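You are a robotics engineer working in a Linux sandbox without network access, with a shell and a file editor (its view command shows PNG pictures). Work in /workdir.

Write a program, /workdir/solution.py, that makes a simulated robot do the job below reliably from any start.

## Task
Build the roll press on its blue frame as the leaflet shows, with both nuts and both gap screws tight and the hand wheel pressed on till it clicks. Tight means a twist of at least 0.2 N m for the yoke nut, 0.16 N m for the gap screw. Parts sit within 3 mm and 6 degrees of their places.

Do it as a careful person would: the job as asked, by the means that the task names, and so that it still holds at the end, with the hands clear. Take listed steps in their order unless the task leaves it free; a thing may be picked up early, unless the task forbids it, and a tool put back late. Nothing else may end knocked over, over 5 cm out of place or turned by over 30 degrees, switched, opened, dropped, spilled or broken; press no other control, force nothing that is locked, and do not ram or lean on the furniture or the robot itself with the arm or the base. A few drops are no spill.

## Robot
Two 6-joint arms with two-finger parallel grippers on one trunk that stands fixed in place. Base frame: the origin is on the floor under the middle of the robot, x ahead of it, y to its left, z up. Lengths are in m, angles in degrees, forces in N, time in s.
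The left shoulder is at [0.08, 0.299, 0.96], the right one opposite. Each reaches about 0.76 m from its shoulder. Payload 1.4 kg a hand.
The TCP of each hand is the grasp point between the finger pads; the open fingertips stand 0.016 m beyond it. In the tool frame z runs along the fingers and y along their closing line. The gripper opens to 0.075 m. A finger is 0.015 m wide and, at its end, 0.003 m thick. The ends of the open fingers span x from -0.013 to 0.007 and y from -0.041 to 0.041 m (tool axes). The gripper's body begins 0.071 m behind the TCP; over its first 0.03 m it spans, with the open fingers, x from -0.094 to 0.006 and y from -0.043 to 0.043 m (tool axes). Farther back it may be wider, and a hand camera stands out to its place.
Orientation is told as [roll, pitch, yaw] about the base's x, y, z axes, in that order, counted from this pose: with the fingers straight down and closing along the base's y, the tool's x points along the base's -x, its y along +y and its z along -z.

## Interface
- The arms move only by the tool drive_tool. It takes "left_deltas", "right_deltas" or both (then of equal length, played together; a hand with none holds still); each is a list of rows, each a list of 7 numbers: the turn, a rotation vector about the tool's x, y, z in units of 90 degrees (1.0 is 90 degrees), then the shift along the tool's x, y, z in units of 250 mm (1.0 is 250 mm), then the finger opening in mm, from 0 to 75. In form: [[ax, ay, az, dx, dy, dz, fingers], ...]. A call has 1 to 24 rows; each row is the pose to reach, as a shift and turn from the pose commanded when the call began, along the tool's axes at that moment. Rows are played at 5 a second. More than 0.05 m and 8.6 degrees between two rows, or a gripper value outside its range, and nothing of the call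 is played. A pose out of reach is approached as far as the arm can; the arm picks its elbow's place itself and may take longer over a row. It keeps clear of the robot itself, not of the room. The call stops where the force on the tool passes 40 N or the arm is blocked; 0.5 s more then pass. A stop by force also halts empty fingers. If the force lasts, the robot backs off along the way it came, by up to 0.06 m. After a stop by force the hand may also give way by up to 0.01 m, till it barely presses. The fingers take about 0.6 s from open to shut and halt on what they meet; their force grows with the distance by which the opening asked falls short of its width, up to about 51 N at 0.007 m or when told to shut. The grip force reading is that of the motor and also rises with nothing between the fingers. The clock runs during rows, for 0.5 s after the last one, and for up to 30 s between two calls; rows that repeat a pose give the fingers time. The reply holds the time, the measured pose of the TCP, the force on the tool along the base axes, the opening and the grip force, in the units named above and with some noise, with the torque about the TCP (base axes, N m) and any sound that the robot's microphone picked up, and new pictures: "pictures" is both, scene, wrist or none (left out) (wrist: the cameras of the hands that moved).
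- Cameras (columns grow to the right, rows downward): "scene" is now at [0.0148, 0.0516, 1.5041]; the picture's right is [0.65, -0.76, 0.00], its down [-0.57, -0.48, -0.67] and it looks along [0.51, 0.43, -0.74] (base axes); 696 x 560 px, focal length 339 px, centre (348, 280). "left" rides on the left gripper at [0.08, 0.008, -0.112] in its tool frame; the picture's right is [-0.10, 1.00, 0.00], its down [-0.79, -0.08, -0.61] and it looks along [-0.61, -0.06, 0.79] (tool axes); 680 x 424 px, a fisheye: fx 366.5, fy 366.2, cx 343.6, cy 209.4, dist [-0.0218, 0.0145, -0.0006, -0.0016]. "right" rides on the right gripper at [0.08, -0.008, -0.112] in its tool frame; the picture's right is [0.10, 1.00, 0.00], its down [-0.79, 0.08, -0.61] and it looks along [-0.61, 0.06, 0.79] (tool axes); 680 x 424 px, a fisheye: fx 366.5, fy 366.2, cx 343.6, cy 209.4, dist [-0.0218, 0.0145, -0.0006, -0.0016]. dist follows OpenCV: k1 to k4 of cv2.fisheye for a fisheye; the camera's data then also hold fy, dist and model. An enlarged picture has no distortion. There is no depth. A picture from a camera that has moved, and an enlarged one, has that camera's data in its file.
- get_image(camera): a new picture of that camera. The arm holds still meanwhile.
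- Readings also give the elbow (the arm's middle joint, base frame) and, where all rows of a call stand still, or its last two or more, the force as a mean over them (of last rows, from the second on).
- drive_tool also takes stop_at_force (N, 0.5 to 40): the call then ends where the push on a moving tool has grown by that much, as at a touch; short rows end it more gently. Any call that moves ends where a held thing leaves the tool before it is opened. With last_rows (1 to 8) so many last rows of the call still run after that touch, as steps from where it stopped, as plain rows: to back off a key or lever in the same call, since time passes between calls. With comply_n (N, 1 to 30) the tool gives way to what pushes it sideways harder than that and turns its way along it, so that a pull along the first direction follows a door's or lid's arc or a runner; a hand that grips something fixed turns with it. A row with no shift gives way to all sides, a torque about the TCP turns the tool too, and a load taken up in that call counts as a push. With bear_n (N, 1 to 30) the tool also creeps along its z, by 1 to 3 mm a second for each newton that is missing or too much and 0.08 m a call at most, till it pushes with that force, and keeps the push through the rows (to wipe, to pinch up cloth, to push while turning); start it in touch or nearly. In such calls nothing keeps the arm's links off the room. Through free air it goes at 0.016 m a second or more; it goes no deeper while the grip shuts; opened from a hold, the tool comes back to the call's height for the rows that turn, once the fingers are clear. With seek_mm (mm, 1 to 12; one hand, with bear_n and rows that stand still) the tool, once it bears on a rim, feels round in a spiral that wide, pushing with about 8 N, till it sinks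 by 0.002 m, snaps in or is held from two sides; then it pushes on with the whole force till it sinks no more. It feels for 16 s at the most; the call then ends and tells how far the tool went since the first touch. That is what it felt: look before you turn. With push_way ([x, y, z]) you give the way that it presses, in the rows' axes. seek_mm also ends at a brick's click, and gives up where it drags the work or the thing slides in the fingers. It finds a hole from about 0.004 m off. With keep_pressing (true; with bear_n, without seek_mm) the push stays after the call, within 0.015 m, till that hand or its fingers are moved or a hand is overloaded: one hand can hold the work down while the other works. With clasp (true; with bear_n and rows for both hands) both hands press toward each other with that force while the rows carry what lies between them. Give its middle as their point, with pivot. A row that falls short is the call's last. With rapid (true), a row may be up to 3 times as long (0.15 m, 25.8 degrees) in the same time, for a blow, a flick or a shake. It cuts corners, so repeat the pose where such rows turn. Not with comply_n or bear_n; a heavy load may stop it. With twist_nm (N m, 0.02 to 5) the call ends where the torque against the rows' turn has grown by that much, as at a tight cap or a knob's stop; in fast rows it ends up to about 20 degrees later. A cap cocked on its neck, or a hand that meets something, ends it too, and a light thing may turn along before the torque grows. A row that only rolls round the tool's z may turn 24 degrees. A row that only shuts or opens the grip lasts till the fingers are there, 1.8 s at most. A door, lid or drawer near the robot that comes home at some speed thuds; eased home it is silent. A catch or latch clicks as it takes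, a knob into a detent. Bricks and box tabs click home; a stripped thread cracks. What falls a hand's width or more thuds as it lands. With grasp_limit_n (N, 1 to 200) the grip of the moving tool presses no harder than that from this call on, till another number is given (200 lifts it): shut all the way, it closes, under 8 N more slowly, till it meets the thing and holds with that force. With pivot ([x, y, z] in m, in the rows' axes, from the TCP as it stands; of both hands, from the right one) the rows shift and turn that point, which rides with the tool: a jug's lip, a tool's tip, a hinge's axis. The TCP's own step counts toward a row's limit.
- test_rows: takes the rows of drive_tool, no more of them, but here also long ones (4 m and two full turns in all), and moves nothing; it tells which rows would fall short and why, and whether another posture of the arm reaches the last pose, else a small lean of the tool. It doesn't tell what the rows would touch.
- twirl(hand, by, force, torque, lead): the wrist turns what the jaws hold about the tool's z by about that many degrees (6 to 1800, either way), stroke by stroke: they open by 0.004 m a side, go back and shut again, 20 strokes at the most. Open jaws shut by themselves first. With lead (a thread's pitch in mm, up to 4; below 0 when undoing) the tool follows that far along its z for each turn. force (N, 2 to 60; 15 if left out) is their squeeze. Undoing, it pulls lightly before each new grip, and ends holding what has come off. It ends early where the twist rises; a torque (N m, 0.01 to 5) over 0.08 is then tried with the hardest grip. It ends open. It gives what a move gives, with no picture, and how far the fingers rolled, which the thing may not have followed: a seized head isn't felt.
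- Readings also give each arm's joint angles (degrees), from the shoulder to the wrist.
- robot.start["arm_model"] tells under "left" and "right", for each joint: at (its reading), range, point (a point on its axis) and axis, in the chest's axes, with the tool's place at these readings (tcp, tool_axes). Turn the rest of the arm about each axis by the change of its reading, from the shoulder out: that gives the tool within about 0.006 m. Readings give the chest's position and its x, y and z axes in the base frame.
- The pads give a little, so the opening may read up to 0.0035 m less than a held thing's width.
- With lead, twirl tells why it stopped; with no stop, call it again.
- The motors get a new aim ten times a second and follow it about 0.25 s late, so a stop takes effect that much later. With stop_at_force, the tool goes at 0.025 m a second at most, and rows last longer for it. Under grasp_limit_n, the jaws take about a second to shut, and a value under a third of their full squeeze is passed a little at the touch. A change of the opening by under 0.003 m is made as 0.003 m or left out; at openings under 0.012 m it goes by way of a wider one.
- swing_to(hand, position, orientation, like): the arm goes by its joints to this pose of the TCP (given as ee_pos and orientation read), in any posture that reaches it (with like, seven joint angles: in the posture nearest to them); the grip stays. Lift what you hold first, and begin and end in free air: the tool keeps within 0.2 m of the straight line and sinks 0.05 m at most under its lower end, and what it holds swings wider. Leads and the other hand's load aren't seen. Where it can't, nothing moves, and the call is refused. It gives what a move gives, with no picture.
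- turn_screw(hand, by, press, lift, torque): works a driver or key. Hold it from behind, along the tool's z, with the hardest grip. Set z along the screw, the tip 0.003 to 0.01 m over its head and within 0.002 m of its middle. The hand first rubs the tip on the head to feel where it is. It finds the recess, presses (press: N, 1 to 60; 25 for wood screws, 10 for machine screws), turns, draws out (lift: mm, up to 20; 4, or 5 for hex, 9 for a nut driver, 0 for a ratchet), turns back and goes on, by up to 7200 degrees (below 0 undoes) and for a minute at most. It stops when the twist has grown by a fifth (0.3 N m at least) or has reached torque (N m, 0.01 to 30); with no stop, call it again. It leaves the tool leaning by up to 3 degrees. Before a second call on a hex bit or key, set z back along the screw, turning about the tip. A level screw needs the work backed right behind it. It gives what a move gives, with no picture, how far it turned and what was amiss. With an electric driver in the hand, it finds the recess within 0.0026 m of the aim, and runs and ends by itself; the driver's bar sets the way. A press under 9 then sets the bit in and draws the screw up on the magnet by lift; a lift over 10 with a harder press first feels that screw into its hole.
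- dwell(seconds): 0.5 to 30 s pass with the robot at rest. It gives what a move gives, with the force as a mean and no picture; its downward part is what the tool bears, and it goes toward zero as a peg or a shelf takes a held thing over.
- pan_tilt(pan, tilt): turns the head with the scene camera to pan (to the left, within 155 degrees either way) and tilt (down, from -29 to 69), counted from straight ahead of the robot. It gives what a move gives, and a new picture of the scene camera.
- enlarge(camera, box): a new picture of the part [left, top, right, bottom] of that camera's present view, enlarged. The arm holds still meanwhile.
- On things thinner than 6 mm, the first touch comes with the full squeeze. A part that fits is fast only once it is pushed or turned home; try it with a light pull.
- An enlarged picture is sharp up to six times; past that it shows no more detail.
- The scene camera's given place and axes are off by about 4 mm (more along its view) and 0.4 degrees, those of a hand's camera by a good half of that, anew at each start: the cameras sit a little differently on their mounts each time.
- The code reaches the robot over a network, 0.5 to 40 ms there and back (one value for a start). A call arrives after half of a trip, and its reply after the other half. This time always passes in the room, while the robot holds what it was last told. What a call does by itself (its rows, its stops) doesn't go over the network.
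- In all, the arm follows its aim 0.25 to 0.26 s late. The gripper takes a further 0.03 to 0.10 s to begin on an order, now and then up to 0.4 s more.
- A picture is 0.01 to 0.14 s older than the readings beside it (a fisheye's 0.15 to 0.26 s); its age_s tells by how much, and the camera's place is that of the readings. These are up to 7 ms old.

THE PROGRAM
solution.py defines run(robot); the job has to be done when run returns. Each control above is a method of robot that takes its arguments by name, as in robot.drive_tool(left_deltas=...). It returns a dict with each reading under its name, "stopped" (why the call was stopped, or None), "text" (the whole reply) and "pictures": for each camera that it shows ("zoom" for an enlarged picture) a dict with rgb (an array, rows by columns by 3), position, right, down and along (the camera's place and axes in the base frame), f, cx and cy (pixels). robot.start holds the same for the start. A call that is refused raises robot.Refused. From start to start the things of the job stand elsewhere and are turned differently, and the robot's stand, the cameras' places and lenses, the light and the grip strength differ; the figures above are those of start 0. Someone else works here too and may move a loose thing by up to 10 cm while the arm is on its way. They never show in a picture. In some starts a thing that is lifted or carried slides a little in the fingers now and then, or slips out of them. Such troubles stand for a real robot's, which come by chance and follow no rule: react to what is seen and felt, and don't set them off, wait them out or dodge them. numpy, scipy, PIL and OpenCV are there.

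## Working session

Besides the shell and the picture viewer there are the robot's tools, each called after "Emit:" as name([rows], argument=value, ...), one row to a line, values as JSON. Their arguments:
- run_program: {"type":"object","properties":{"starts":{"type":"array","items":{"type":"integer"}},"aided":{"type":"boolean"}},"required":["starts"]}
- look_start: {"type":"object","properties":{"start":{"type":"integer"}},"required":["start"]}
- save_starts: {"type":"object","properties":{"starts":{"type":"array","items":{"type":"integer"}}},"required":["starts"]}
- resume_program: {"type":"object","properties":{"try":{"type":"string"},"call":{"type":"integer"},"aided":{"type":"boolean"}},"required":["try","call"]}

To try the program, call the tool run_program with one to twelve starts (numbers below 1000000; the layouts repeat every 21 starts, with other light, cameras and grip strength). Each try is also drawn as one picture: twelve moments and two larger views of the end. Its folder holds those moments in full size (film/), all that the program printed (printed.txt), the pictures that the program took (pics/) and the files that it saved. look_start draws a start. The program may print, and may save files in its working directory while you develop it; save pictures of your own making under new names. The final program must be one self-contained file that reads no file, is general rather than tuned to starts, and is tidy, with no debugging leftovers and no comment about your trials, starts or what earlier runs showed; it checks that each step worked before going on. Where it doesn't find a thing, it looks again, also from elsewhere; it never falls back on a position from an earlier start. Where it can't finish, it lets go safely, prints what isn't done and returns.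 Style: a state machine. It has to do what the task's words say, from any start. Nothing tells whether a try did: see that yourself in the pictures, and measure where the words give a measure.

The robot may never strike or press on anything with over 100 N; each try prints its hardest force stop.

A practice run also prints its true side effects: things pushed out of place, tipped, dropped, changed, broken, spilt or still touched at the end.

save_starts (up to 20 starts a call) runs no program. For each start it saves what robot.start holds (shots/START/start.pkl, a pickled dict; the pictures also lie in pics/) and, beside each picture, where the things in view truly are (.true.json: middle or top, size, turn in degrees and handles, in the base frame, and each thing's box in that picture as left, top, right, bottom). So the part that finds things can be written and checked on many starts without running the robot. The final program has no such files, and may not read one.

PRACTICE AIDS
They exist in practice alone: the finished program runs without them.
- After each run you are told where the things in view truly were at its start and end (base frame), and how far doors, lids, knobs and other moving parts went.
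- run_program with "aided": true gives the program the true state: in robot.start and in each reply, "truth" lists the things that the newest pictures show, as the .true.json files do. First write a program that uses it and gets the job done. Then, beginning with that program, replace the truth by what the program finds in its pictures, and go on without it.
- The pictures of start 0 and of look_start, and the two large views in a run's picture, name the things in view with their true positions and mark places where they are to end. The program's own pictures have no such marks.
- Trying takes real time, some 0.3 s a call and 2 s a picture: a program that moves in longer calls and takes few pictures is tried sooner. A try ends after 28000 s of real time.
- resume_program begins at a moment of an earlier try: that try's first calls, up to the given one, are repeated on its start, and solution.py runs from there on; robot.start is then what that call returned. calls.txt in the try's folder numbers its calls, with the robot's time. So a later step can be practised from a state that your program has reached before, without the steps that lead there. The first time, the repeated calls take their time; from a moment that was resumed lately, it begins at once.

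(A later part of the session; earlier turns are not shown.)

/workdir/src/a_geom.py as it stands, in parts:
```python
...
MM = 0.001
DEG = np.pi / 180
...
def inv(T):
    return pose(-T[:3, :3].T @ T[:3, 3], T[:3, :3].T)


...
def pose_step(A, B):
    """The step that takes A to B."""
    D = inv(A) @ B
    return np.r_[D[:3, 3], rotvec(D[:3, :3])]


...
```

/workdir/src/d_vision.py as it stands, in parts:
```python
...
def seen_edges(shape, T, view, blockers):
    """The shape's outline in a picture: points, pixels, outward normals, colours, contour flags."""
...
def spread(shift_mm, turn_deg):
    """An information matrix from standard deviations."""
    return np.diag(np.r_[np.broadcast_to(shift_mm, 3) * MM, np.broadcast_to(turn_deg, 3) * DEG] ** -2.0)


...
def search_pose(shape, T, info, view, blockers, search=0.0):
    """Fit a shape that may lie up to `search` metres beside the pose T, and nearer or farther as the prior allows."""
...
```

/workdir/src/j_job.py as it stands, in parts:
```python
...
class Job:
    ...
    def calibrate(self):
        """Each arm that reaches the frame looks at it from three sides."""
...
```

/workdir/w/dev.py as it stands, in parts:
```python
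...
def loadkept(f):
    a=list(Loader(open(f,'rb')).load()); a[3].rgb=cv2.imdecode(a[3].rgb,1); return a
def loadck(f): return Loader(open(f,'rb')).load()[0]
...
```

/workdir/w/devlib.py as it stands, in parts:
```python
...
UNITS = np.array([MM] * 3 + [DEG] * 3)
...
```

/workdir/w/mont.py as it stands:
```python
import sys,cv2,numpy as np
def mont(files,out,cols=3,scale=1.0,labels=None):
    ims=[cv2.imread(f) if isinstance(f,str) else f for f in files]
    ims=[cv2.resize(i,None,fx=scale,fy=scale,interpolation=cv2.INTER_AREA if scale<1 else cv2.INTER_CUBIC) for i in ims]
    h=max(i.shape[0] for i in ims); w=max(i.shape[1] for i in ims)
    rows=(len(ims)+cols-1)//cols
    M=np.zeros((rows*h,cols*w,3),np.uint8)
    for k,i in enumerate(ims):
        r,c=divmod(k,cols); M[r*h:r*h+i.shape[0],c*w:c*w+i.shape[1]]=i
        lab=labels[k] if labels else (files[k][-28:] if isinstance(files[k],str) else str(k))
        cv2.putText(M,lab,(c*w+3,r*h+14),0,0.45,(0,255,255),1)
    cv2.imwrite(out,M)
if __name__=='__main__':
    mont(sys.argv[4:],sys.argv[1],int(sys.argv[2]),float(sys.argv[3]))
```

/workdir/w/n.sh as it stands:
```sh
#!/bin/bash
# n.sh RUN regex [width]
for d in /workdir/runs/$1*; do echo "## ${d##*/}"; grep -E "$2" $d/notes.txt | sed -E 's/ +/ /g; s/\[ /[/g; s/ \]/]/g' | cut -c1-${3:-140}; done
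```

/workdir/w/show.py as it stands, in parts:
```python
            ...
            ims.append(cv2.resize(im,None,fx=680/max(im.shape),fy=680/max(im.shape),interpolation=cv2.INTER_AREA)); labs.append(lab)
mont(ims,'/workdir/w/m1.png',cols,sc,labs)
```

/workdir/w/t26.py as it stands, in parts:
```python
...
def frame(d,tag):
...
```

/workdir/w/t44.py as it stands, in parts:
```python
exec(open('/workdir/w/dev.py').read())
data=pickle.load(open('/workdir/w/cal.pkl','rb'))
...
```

```bash
cd /workdir; w/n.sh 035_start101 "frame|locate|found" 120 | grep -v found; w/n.sh 035_start109 "frame|locate" 120;  w/n.sh 035_start108 "." 130 | sed -n '/^\[38 /,/^\[6[0-9] /p' | grep -E "part|found lower half|plan" | head; w/n.sh 035_start108 "." 130 | sed -n '/^\[22[0-9] /,/^\[25[0-9] /p' | grep -v "locate\|settled" | head -40; tail -3 runs/035_start109/calls.txt | cut -c1-300
```

```text
## 035_start101
[4 4s] frame [0.58 0.01 0.73] 0.091
[17 33s] locate 0.77 [-8.68 4.23 -3.5 -0.66 4.24 -0.4] chi 3.8
[19 36s] locate 0.73 [-0.17 -2.16 -0.34 -0.11 0.15 -0.11] chi 0.7
[21 40s] locate 0.81 [-8.87 0.23 -7.95 0.28 1.61 -0.29] chi 26.4
[23 44s] TROUBLE Trouble('a hand camera does not find the frame')
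## 035_start109
[4 5s] frame [0.59 0.01 0.73] -0.426
[17 33s] locate 0.76 [-11.01 12.26 -4.61 2.46 3.13 -1.11] chi 2.8
[19 36s] locate 0.7 [2.75 -2.47 0.76 0.02 -0.07 -0.2] chi 2.0
[21 40s] locate 0.46 [-11.5 4.21 -10.57 0.99 1.14 -0.12] chi 34.9
[23 44s] TROUBLE Trouble('a hand camera does not find the frame')
[220 346s] KEYS {'1.54 times; it has an f, cx and cy of its own': ''}
[220 346s] check lower roll 0.56 [-0.18 -0.26 -0.34 1.51 0. -0.14]
[220 346s] == choose left double
[220 346s] plan left double left 0.7 [-0.01 0. 0.04] [0.5 0. -0.87] 0.003
[220 346s] == pick left double
[222 350s] KEYS {'2.59 times; it has an f, cx and cy of its own': ''}
[222 350s] part double 0.9 [0.97 -1.4 -0.04 -0.03 0.05 -3.01]
[224 353s] KEYS {'3.58 times; it has an f, cx and cy of its own': ''}
[224 353s] part double 0.9 [-0.95 -1.38 0.06 -0.07 0.05 -0.28]
[228 357s] width 24.8 25.0
[229 359s] == carry left double
[230 361s] STOPPED drive_tool stopped in row 5 (left hand): the held thing left the tool; the commanded pose is now the measured o
[230 361s] KEYS {'stopped in row 5 (left hand)': 'the held thing left the tool; the commanded pose is now the measured one'}
[230 361s] TROUBLE Slipped()
[230 361s] == recover left double
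[230 361s] RECOVER [-193.45 -73.25 187.18] from [-190.68 -69.38 0.] seat [-0. 66. 49.1] 0.0
[234 370s] KEYS {'4.91 times; it has an f, cx and cy of its own': ''}
[234 370s] == survey left double
[242 370s] found nut [-0.08 -0.28 0.] 0 0.92
[242 370s] found nut [-0.03 -0.29 0.] 0 0.9
[242 370s] found table [0.06 -0.23 0.] -24 0.85
[242 370s] found yoke [0.11 0.23 -0.] 173 0.82
[242 370s] found upper half [-0.14 -0.21 -0.] 24 0.8
[242 370s] found double [-0.19 -0.07 -0.] -19 0.78
[242 370s] found upper half [-0.14 -0.27 -0.] -24 0.76
[242 370s] found wheel [-0.02 -0.22 0.04] 19 0.76
[242 370s] found table [0.15 -0.35 0.] 38 0.76
[242 370s] found screw [-0.02 -0.36 0.] 5 0.7
[242 370s] found screw [-0.02 -0.42 0.] 5 0.69
[242 370s] found lower roll [-0.08 0.32 0.03] -9 0.51
[243 370s] shaft 0.61
[243 370s] == choose left double
[243 370s] plan left double left 0.7 [-0.01 0. 0.04] [0.5 0. -0.87] 0.003
[243 370s] == pick left double
[246 396s] KEYS {'2.61 times; it has an f, cx and cy of its own': ''}
[246 396s] part double 0.9 [1.58 -0.49 -0.03 -0.07 0.06 -0.32]
[249 400s] KEYS {'3.62 times; it has an f, cx and cy of its own': ''}
[249 400s] part double 0.9 [-1.56 -1.49 0.04 -0.02 0.11 -0.34]
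21 40.2 s enlarge
22 44.2 s drive_tool
23 44.2 s enlarge
```

```bash
cd /workdir; export OMP_NUM_THREADS=1; cat > w/k.py <<'E'
"""k.py cols scale RUN:n,n ...  -> draws kept fits (prior in red, fit in green)"""
exec(open('/workdir/w/dev.py').read())
cols,scale=int(sys.argv[1]),float(sys.argv[2]); ims=[]; names=[]
for a in sys.argv[3:]:
    run,ns=a.split(':')
    for n in ns.split(','):
        for f in sorted(glob.glob(f'/workdir/runs/{run}/k{int(n):04d}_*.pkl')):
            shape,T,info,v,bl,search,fit=loadkept(f)
            im=(255*(v.rgb/255)**.8).astype(np.uint8)[:,:,::-1].copy()
            for P,col in ((T,(0,0,255)),(fit.T,(0,255,0))):
                for q in seen_edges(shape,P,v,bl)[1]: cv2.circle(im,(int(q[0]*16),int(q[1]*16)),14,col,-1,cv2.LINE_AA,4)
            im=cv2.resize(im[::-1,::-1] if v.told[2,3]<1.4 else im,None,fx=scale*600/im.shape[0],fy=scale*600/im.shape[0],interpolation=cv2.INTER_AREA)
            cv2.putText(im,f"{run[-3:]} {os.path.basename(f)[1:-4]} {fit.share:.2f}",(3,14),0,.5,(0,255,255),1); ims.append(im)
h=max(i.shape[0] for i in ims); w=max(i.shape[1] for i in ims)
ims=[cv2.copyMakeBorder(i,0,h-i.shape[0],0,w-i.shape[1],0) for i in ims]; ims+=[ims[0]*0]*(-len(ims)%cols)
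cv2.imwrite('/workdir/w/m1.png',np.vstack([np.hstack(ims[i:i+cols]) for i in range(0,len(ims),cols)]))
E
ls runs/035_start101/k* runs/035_start109/k*; python3 w/k.py 4 0.6 035_start101:20,21,22,23 035_start109:20,21,22,23
```

```text
runs/035_start101/k0017_frame.pkl
runs/035_start101/k0019_frame.pkl
runs/035_start101/k0021_frame.pkl
runs/035_start101/k0023_frame.pkl
runs/035_start109/k0017_frame.pkl
runs/035_start109/k0019_frame.pkl
runs/035_start109/k0021_frame.pkl
runs/035_start109/k0023_frame.pkl
```

View /workdir/w/m1.png

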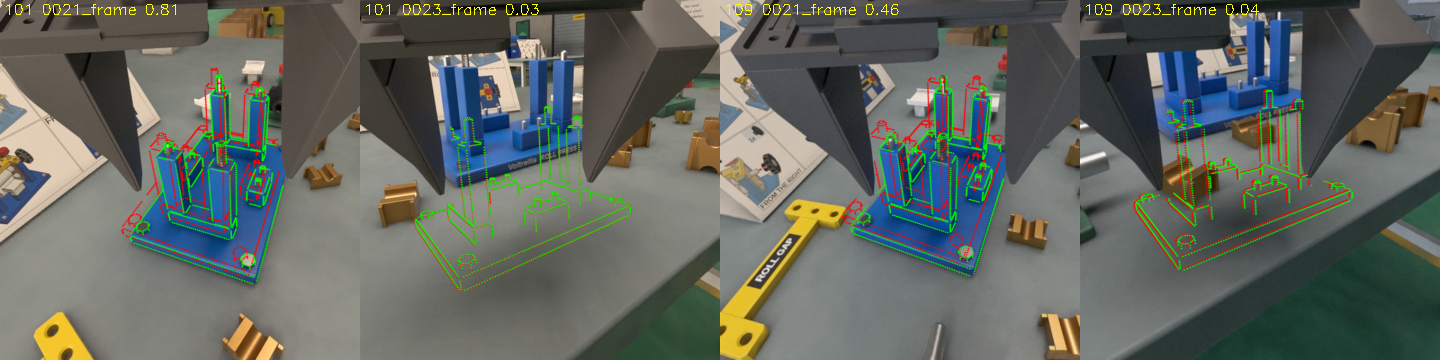

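```bash
cd /workdir; export OMP_NUM_THREADS=1; cat > w/t45.py <<'E'
exec(open('/workdir/w/dev.py').read())
for st in (101,109,102):
    log=pickle.load(open(f'/workdir/runs/035_start{st}/log.pkl','rb'))
    job=loadck(glob.glob(f'/workdir/runs/035_start{st}/c*calibrate.ck')[0])
    for e in log[:9]:
        if e['tag']=='follow': print(st,e['n'],'q',(e['q']/DEG).round(1),'goal',(e['route'][-1]/DEG).round(1),'F',e['wrench'].round(1),len(e['route']))
        else: print('   state',(e['state'][:3]/MM).round(1),(e['state'][3:9]/DEG).round(1),(e['state'][9:15]/UNITS).round(1))
    for f in sorted(glob.glob(f'/workdir/runs/035_start{st}/k*frame.pkl'))[:4]:
        shape,T,info,v,bl,search,fit=loadkept(f)
        if fit.share<.3: fit=search_pose(shape,T,spread(30,10),v,bl,0.12)
        true=inv(fit.T)@v.T; told=job.bench.base@v.told
        print(f[-14:],round(fit.share,2),'told',told[:3,3]/MM,'true-told',(true-told)[:3,3]/MM,pose_step(told,true)[3:]/DEG)
E
python3 w/t45.py
```

```text
101 16 q [27.4 33.5 66.8 70.2 88.7 -2.7] goal [27.  33.5 66.2 70.3 89.7 -1.8] F [ 1.1  0.1 -0.3 -0.   0.  -0. ] 26
   state [0. 0. 0.] [0. 0. 0. 0. 0. 0.] [0. 0. 0. 0. 0. 0.]
101 18 q [35.9 51.3 47.  74.3 97.2 40.7] goal [35.8 51.3 46.4 74.5 97.4 41. ] F [-0.2  0.7 -0.1  0.   0.  -0. ] 8
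   state [-20.2  -4.8 -10.9] [ 0.5 -0.3 -0.6 -2.5  2.6  0.4] [-0.4 -1.   0.2  0.   0.   0. ]
101 20 q [ 15.8  66.2  17.8  88.8  76.7 -46.4] goal [ 16.1  64.9  20.5  87.7  76.4 -46.7] F [ 1.2  0.3  0.8 -0.  -0.   0. ] 14
   state [-20.5  -3.6 -11.4] [ 0.7 -0.3 -0.7 -2.3  2.7  0.6] [ 0.1 -0.5  0.8 -0.1  0.   0. ]
101 22 q [ 24.4  23.  114.3   6.3  84.2  -3.3] goal [ 24.4  24.1 113.    7.3  84.3  -3.2] F [-1.3  1.9  0.8 -0.  -0.   0. ] 9
0017_frame.pkl 0.77 told [-235.47  154.52  313.15] true-told [-15.03  -9.39 -11.81] [-3.06  2.4   1.93]
0019_frame.pkl 0.73 told [-241.31    2.53  265.25] true-told [-14.36  -8.41 -13.9 ] [-4.36  0.7  -0.38]
0021_frame.pkl 0.81 told [-79.43 246.87 259.15] true-told [-14.18  -8.97  -1.53] [-0.87  3.84  4.05]
0023_frame.pkl 0.46 told [-235.75  169.62  151.35] true-told [-55.35 -28.   -35.08] [ 5.92  6.72 -0.17]
109 16 q [27.2 35.2 64.6 70.7 89.3 -2.7] goal [26.7 35.4 63.7 70.9 89.7 -2. ] F [-0.3  0.5 -1.1  0.  -0.  -0. ] 25
   state [0. 0. 0.] [0. 0. 0. 0. 0. 0.] [0. 0. 0. 0. 0. 0.]
109 18 q [ 37.2  53.9  42.7  76.7 100.6  40.9] goal [ 37.   53.8  42.4  76.6 100.8  41.1] F [-2.5  1.7 -1.   0.  -0.  -0. ] 8
   state [-15.9   1.4  -9.8] [-0.2 -0.2 -0.4 -3.2 -0.6  1. ] [ 0.  -0.8  0.6 -0.   0.  -0. ]
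109 20 q [ 17.3  67.6  18.9  88.4  80.1 -46.3] goal [ 17.6  68.2  14.5  90.6  79.9 -46.5] F [ 2.6 -0.4  0.   0.   0.   0. ] 14
   state [-18.8   4.6  -6.7] [ 0.1  0.4 -0.7 -3.6 -0.7  1.4] [ 1.7 -0.3  1.1 -0.   0.1  0. ]
109 22 q [ 26.4  24.3 114.4   6.4  89.7  -2.9] goal [ 26.3  25.4 111.8   7.3  89.6  -3. ] F [-0.9  0.2 -0.9  0.  -0.   0. ] 10
0017_frame.pkl 0.76 told [-237.53  152.35  314.58] true-told [ -9.19  -3.68 -14.67] [-3.94  0.8  -0.97]
0019_frame.pkl 0.7 told [-248.26   -5.33  263.38] true-told [ -9.48  -3.84 -12.32] [-2.64 -0.7  -3.34]
0021_frame.pkl 0.46 told [-88.98 239.26 253.88] true-told [-4.71 -1.63 -8.94] [-4.21  2.99  1.61]
0023_frame.pkl 0.2 told [-249.52  163.36  148.78] true-told [-43.77 -13.33 -20.36] [ 7.99  2.99 -1.14]
102 17 q [27.1 36.2 61.8 72.5 89.1 -1.8] goal [26.6 36.  61.7 72.2 89.7 -1.8] F [-1.   1.1 -0.9 -0.   0.  -0. ] 26
   state [0. 0. 0.] [0. 0. 0. 0. 0. 0.] [0. 0. 0. 0. 0. 0.]
102 19 q [36.9 47.3 53.8 67.2 97.6 42.6] goal [36.8 46.8 54.3 67.  97.5 42.8] F [-0.2  0.   0.2 -0.  -0.   0. ] 8
   state [ 2.2 -7.1 -3.9] [ 0.1  0.1  0.   0.8  2.8 -0.3] [-0.1 -0.4  0.2  0.   0.   0. ]
102 21 q [ 16.6  54.5  40.4  73.9  76.4 -45.1] goal [ 16.8  53.5  42.1  72.9  76.4 -45.3] F [ 0.4  0.5 -0.3  0.  -0.  -0. ] 14
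   state [ 1.5 -6.4 -3. ] [ 0.2  0.3  0.1  0.7  2.8 -0.1] [ 0.5 -0.1  0.4 -0.1  0.1  0. ]
102 23 q [ 26.2  21.3 118.    0.1  85.7  -1.7] goal [ 26.1  20.8 117.7   0.5  85.7  -1.6] F [ 0.6  0.7 -1.1  0.  -0.  -0. ] 9
   state [ 1.9 -7.  -1.9] [ 0.1  0.4  0.2  0.5  2.9 -0.1] [ 0.8 -0.5 -0.2 -0.   0.   0. ]
102 26 q [-83.5   9.8  95.3  60.1  90.3  -0. ] goal [-83.  10.  95.  60.  90.   0.] F [-0.1  0.1 -0.4 -0.   0.  -0. ] 27
0018_frame.pkl 0.81 told [-237.23  150.24  315.39] true-told [ 1.8  -3.41 -3.9 ] [1.25 1.99 1.89]
0020_frame.pkl 0.77 told [-256.1    -6.79  260.09] true-told [ 2.   -2.9  -8.55] [-0.96  2.14  2.04]
0022_frame.pkl 0.83 told [-95.7  240.02 254.99] true-told [ 2.18 -2.45 -1.52] [2.9  0.93 0.56]
0024_frame.pkl 0.83 told [-250.1   158.28  145.59] true-told [ 1.17 -0.84 -5.23] [1.46 2.   1.63]
```

```bash
cd /workdir; w/n.sh 022_start6 "STOPPED|TEXT|== carry|width" 130 | tail -4;  w/n.sh 035_start104 "plan|held|dive|part|width|locate" 110 | sed -n '/plan right lower/,$p' | head -42
```

```text
[332 506s] width 24.6 25.0
[333 508s] == carry right upper half
[334 510s] STOPPED drive_tool stopped in row 7 (right hand): the held thing left the tool; the commanded pose is now the measured 
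[334 510s] TEXT heard: thud
[62 112s] plan right lower half right 1.6 [-0.01 0. 0.02] [0.64 0. -0.77] 0.007
[67 130s] locate 0.92 [2.85 0.6 1.32 0.04 -0.03 -0.79] chi 1.0
[67 130s] part lower half 0.92 [1.32 0.49 0.02 0.02 -0.02 -0.76]
[70 134s] locate 0.39 [5.74 4.3 1.83 0.08 -0.2 -0.32] chi 8.8
[70 134s] part lower half 0.39 [3.51 3.29 0.29 0.07 -0.15 -0.3]
[74 139s] width 24.8 25.0
[77 145s] locate 0.81 [-1.39 1.44 -0.74 -0.08 -0.07 0.05] chi 1.5
[78 145s] held 0.5 [-0.89 0.2 -3.12 -0.58 -0.49 0.1]
[82 149s] locate 0.87 [0.39 -0.63 -0.31 -0.03 -0.03 -0.09] chi 0.9
[84 151s] locate 0.82 [0.08 -0.03 -0.25 -0.01 -0.01 -0.04] chi 0.6
[85 153s] dive [0.35 0.03 72.34 0.52 0.65 0.33] 2.064 [0.2 -1. -1.8]
[86 154s] dive [0.36 0.18 71.85 0.56 0.64 0.37] 1.898 [-1.2 -0.6 -0.]
[87 155s] dive [0.48 0.24 71.85 0.56 0.64 0.35] 2.025 [-0.4 -0.4 -0.2]
[89 157s] locate 0.85 [0.15 0.15 0.11 -0.01 -0.01 -0.04] chi 0.6
[92 159s] locate 0.86 [0.09 -0.1 0.07 -0.01 -0.01 -0.03] chi 0.3
[93 161s] dive [1.44 0.04 71.77 0.37 0.41 0.55] 2.308 [-1. -0.3 -0.5]
[94 162s] dive [1.44 -0.01 71.76 0.36 0.41 0.53] 1.793 [0.2 0.1 0.3]
[95 163s] dive [1.64 -0.09 71.77 0.35 0.37 0.48] 2.238 [-0.2 0.7 -0.4]
[97 164s] locate 0.86 [0.03 -0.1 0.03 -0.02 -0.01 -0.04] chi 0.2
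[104 172s] locate 0.88 [-0.18 0.16 -0.3 -0.02 0.01 -0.01] chi 0.7
[111 179s] locate 0.84 [-0.31 0.16 -0.36 -0.03 0.03 -0.02] chi 1.7
[118 187s] dive [0.16 0.2 72.3 0.8 0.85 0.03] 1.52 [0.2 0.8 -0.1]
[119 189s] dive [0.25 0.08 72.16 0.77 0.85 -0.01] 1.654 [-1.2 0.2 -0.1]
[120 190s] dive [0.29 0.09 72.15 0.78 0.83 -0.01] 1.082 [-0.4 0.6 0.8]
[122 191s] locate 0.91 [0.03 0.28 -0.12 -0. 0. -0.02] chi 0.3
[125 194s] locate 0.86 [0.15 -0.05 -0.02 -0.01 -0.01 -0.04] chi 0.2
[126 196s] dive [0.16 1.17 71.97 0.94 0.84 0.51] 2.237 [-0.7 0.2 -0.7]
[127 197s] dive [0.26 1.24 71.86 0.95 0.83 0.51] 1.437 [-0.8 -0. 0.7]
[128 198s] dive [0.41 1.23 71.73 0.94 0.82 0.49] 1.498 [-1.7 -1. 0.8]
[130 199s] locate 0.87 [0.08 0.02 0.39 0. -0.02 0.] chi 1.2
[133 202s] locate 0.87 [0.04 -0.27 -0.07 -0.01 -0.01 -0.05] chi 0.5
[134 204s] dive [0.31 -0.54 71.73 0.43 0.77 0.35] 2.146 [0.6 0.5 -0.2]
[135 205s] dive [0.2 -0.69 71.69 0.37 0.83 0.35] 2.714 [-1.7 -0.8 -2.4]
[136 206s] dive [0.24 -0.65 71.78 0.39 0.82 0.34] 1.385 [-1.5 -0.8 0.9]
[138 208s] locate 0.87 [-0.27 -0.01 -0.28 -0.04 0.01 -0.01] chi 0.9
[141 210s] locate 0.83 [0.19 0.29 0.22 0.02 -0.02 -0.02] chi 1.1
[142 212s] dive [2.04 -0.6 71.68 0.47 0.43 0.17] 1.018 [0.5 0.1 1.6]
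[143 213s] dive [2.04 -0.6 71.59 0.46 0.44 0.18] 1.701 [-1.1 -0.8 0.7]
[144 215s] dive [2.19 -0.59 71.71 0.46 0.41 0.16] 1.841 [-0.8 -0.4 0.3]
[146 216s] locate 0.83 [0.04 -0.19 -0.17 -0.02 -0. -0.04] chi 0.5
[153 223s] locate 0.87 [-0.67 0.74 0.04 0. 0.02 0.04] chi 4.8
[160 230s] locate 0.87 [-0.58 0.67 -0.11 -0.01 0.02 0.05] chi 6.5
```

```bash
cd /workdir; export OMP_NUM_THREADS=1; w/n.sh 035_start110 "plan|held|dive|part|width|locate|weight" 110 | sed -n '/plan yoke/,$p' | head -16;  w/n.sh 035_start106 "plan|held|dive|part|width|locate|weight" 110 | sed -n '/plan lower roll/,$p' | head -16; ls runs/035_start110/k*yoke* runs/035_start106/k*roll*
```

```text
[301 485s] plan yoke left 5.0 [-0.03 0.07 0.02] [0.71 0. -0.71] 0.0
[306 502s] locate 0.8 [-0.36 4.27 -2.12 0.38 -0.13 0.42] chi 4.9
[306 502s] part yoke 0.8 [-0.04 2.45 -0.04 0.17 -0.1 0.33]
[309 506s] locate 0.76 [-0.79 -2.88 -0.5 0.16 -0.11 -0.15] chi 1.6
[309 506s] part yoke 0.76 [-0.59 -1.9 -0.06 0.09 -0.08 -0.09]
[314 512s] width 23.8 24.0
[316 520s] weight [-0.9 -0.2 -4.7]
[317 520s] locate 0.62 [2.01 3.07 -0.38 -0.06 0.04 0.35] chi 3.8
[318 520s] held 0.08 [-1.07 0.9 -3.76 0.95 -0.1 -0.29]
[323 526s] locate 0.67 [-1.19 -1.06 -0.25 0.04 0.03 -0.05] chi 2.6
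[330 533s] locate 0.54 [-0.21 0.2 -0.29 0.02 0.05 0.05] chi 1.5
[337 540s] locate 0.62 [0.39 0.84 -0.39 0.04 0.01 0.09] chi 4.1
[344 549s] dive [2.83 -0.8 40.42 -0.36 -0.54 0.15] -25.399 [-10.2 3.71 5.1]
[345 550s] dive [2.69 -0.81 40.39 -0.38 -0.47 0.18] -25.166 [-9.6 3. 4.8]
[346 551s] dive [2.31 -0.53 39.6 -0.25 -0.23 0.2] -25.995 [-9.4 2.6 7.3]
[347 551s] locate 0.46 [0.09 1.03 -0.53 0.05 0.02 0.07] chi 6.3
[88 158s] plan lower roll left 0.7 [-0. 0.01 0.] [0.4 -0.34 -0.85] 0.0
[93 174s] locate 0.54 [-0.5 3.34 0.48 -0.01 0.01 -0.09] chi 0.9
[93 174s] part lower roll 0.54 [-0.46 2.33 0.14 0.01 0. -0.13]
[95 177s] locate 0.62 [-0.6 0.86 0.64 0.18 0.01 -0.29] chi 0.6
[95 177s] part lower roll 0.62 [-0.44 0.61 0.25 0.09 0. -0.29]
[97 180s] width 33.7 32.8
[99 187s] weight [-3.39 1.92 -9.1]
[100 187s] locate 0.4 [-1.71 1.74 -0.42 0.07 0.14 0.2] chi 1.9
[101 187s] held 0.53 [-0.53 0.39 0.58 0.22 0. -0.17]
[105 193s] locate 0.82 [-0.34 -2.06 -0.13 -0.15 -0.11 -0.15] chi 2.1
[112 201s] locate 0.76 [-0.3 -0.88 -0.11 -0.09 -0.04 -0.08] chi 3.7
[120 209s] locate 0.76 [-0.74 -1.19 0.01 -0.07 0. -0.12] chi 4.1
[127 218s] dive [0.99 1.56 8.05 -0.05 -0. -0.07] -3.263 [-3.59 1.82 -3.5]
[128 219s] dive [1.01 1.37 7.82 -0.07 -0. -0.08] -3.169 [-4.89 2.13 -3.3]
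[129 220s] dive [0.75 1.41 6.31 -0.08 0. 0.05] -1.997 [-4.68 3.23 -2.8]
[131 222s] locate 0.77 [0.57 0.03 -0.01 -0.08 -0.03 0.03] chi 0.9
runs/035_start106/k0093_lowerroll.pkl
runs/035_start106/k0095_lowerroll.pkl
runs/035_start106/k0101_lowerroll.pkl
runs/035_start110/k0306_yoke.pkl
runs/035_start110/k0309_yoke.pkl
runs/035_start110/k0318_yoke.pkl
```

```bash
cd /workdir && wc -l src/*.py && ls runs | tail -30
```

```text
   80 src/a_geom.py
  178 src/b_shape.py
  159 src/c_models.py
  249 src/d_vision.py
   82 src/e_arm.py
  258 src/f_arm.py
  187 src/g_find.py
  287 src/h_plan.py
  438 src/j_job.py
 1918 total
021_start6
021_start9
022_start11
022_start12
022_start6
022_start9
023_start12
024_start12
025_start12
026_start12
027_start12
028_start12
029_start12
030_start12
031_start12
032_start12
033_start12
034_start12
035_start101
035_start102
035_start103
035_start104
035_start106
035_start107
035_start108
035_start109
035_start110
035_start111
035_start112
035_start115
```

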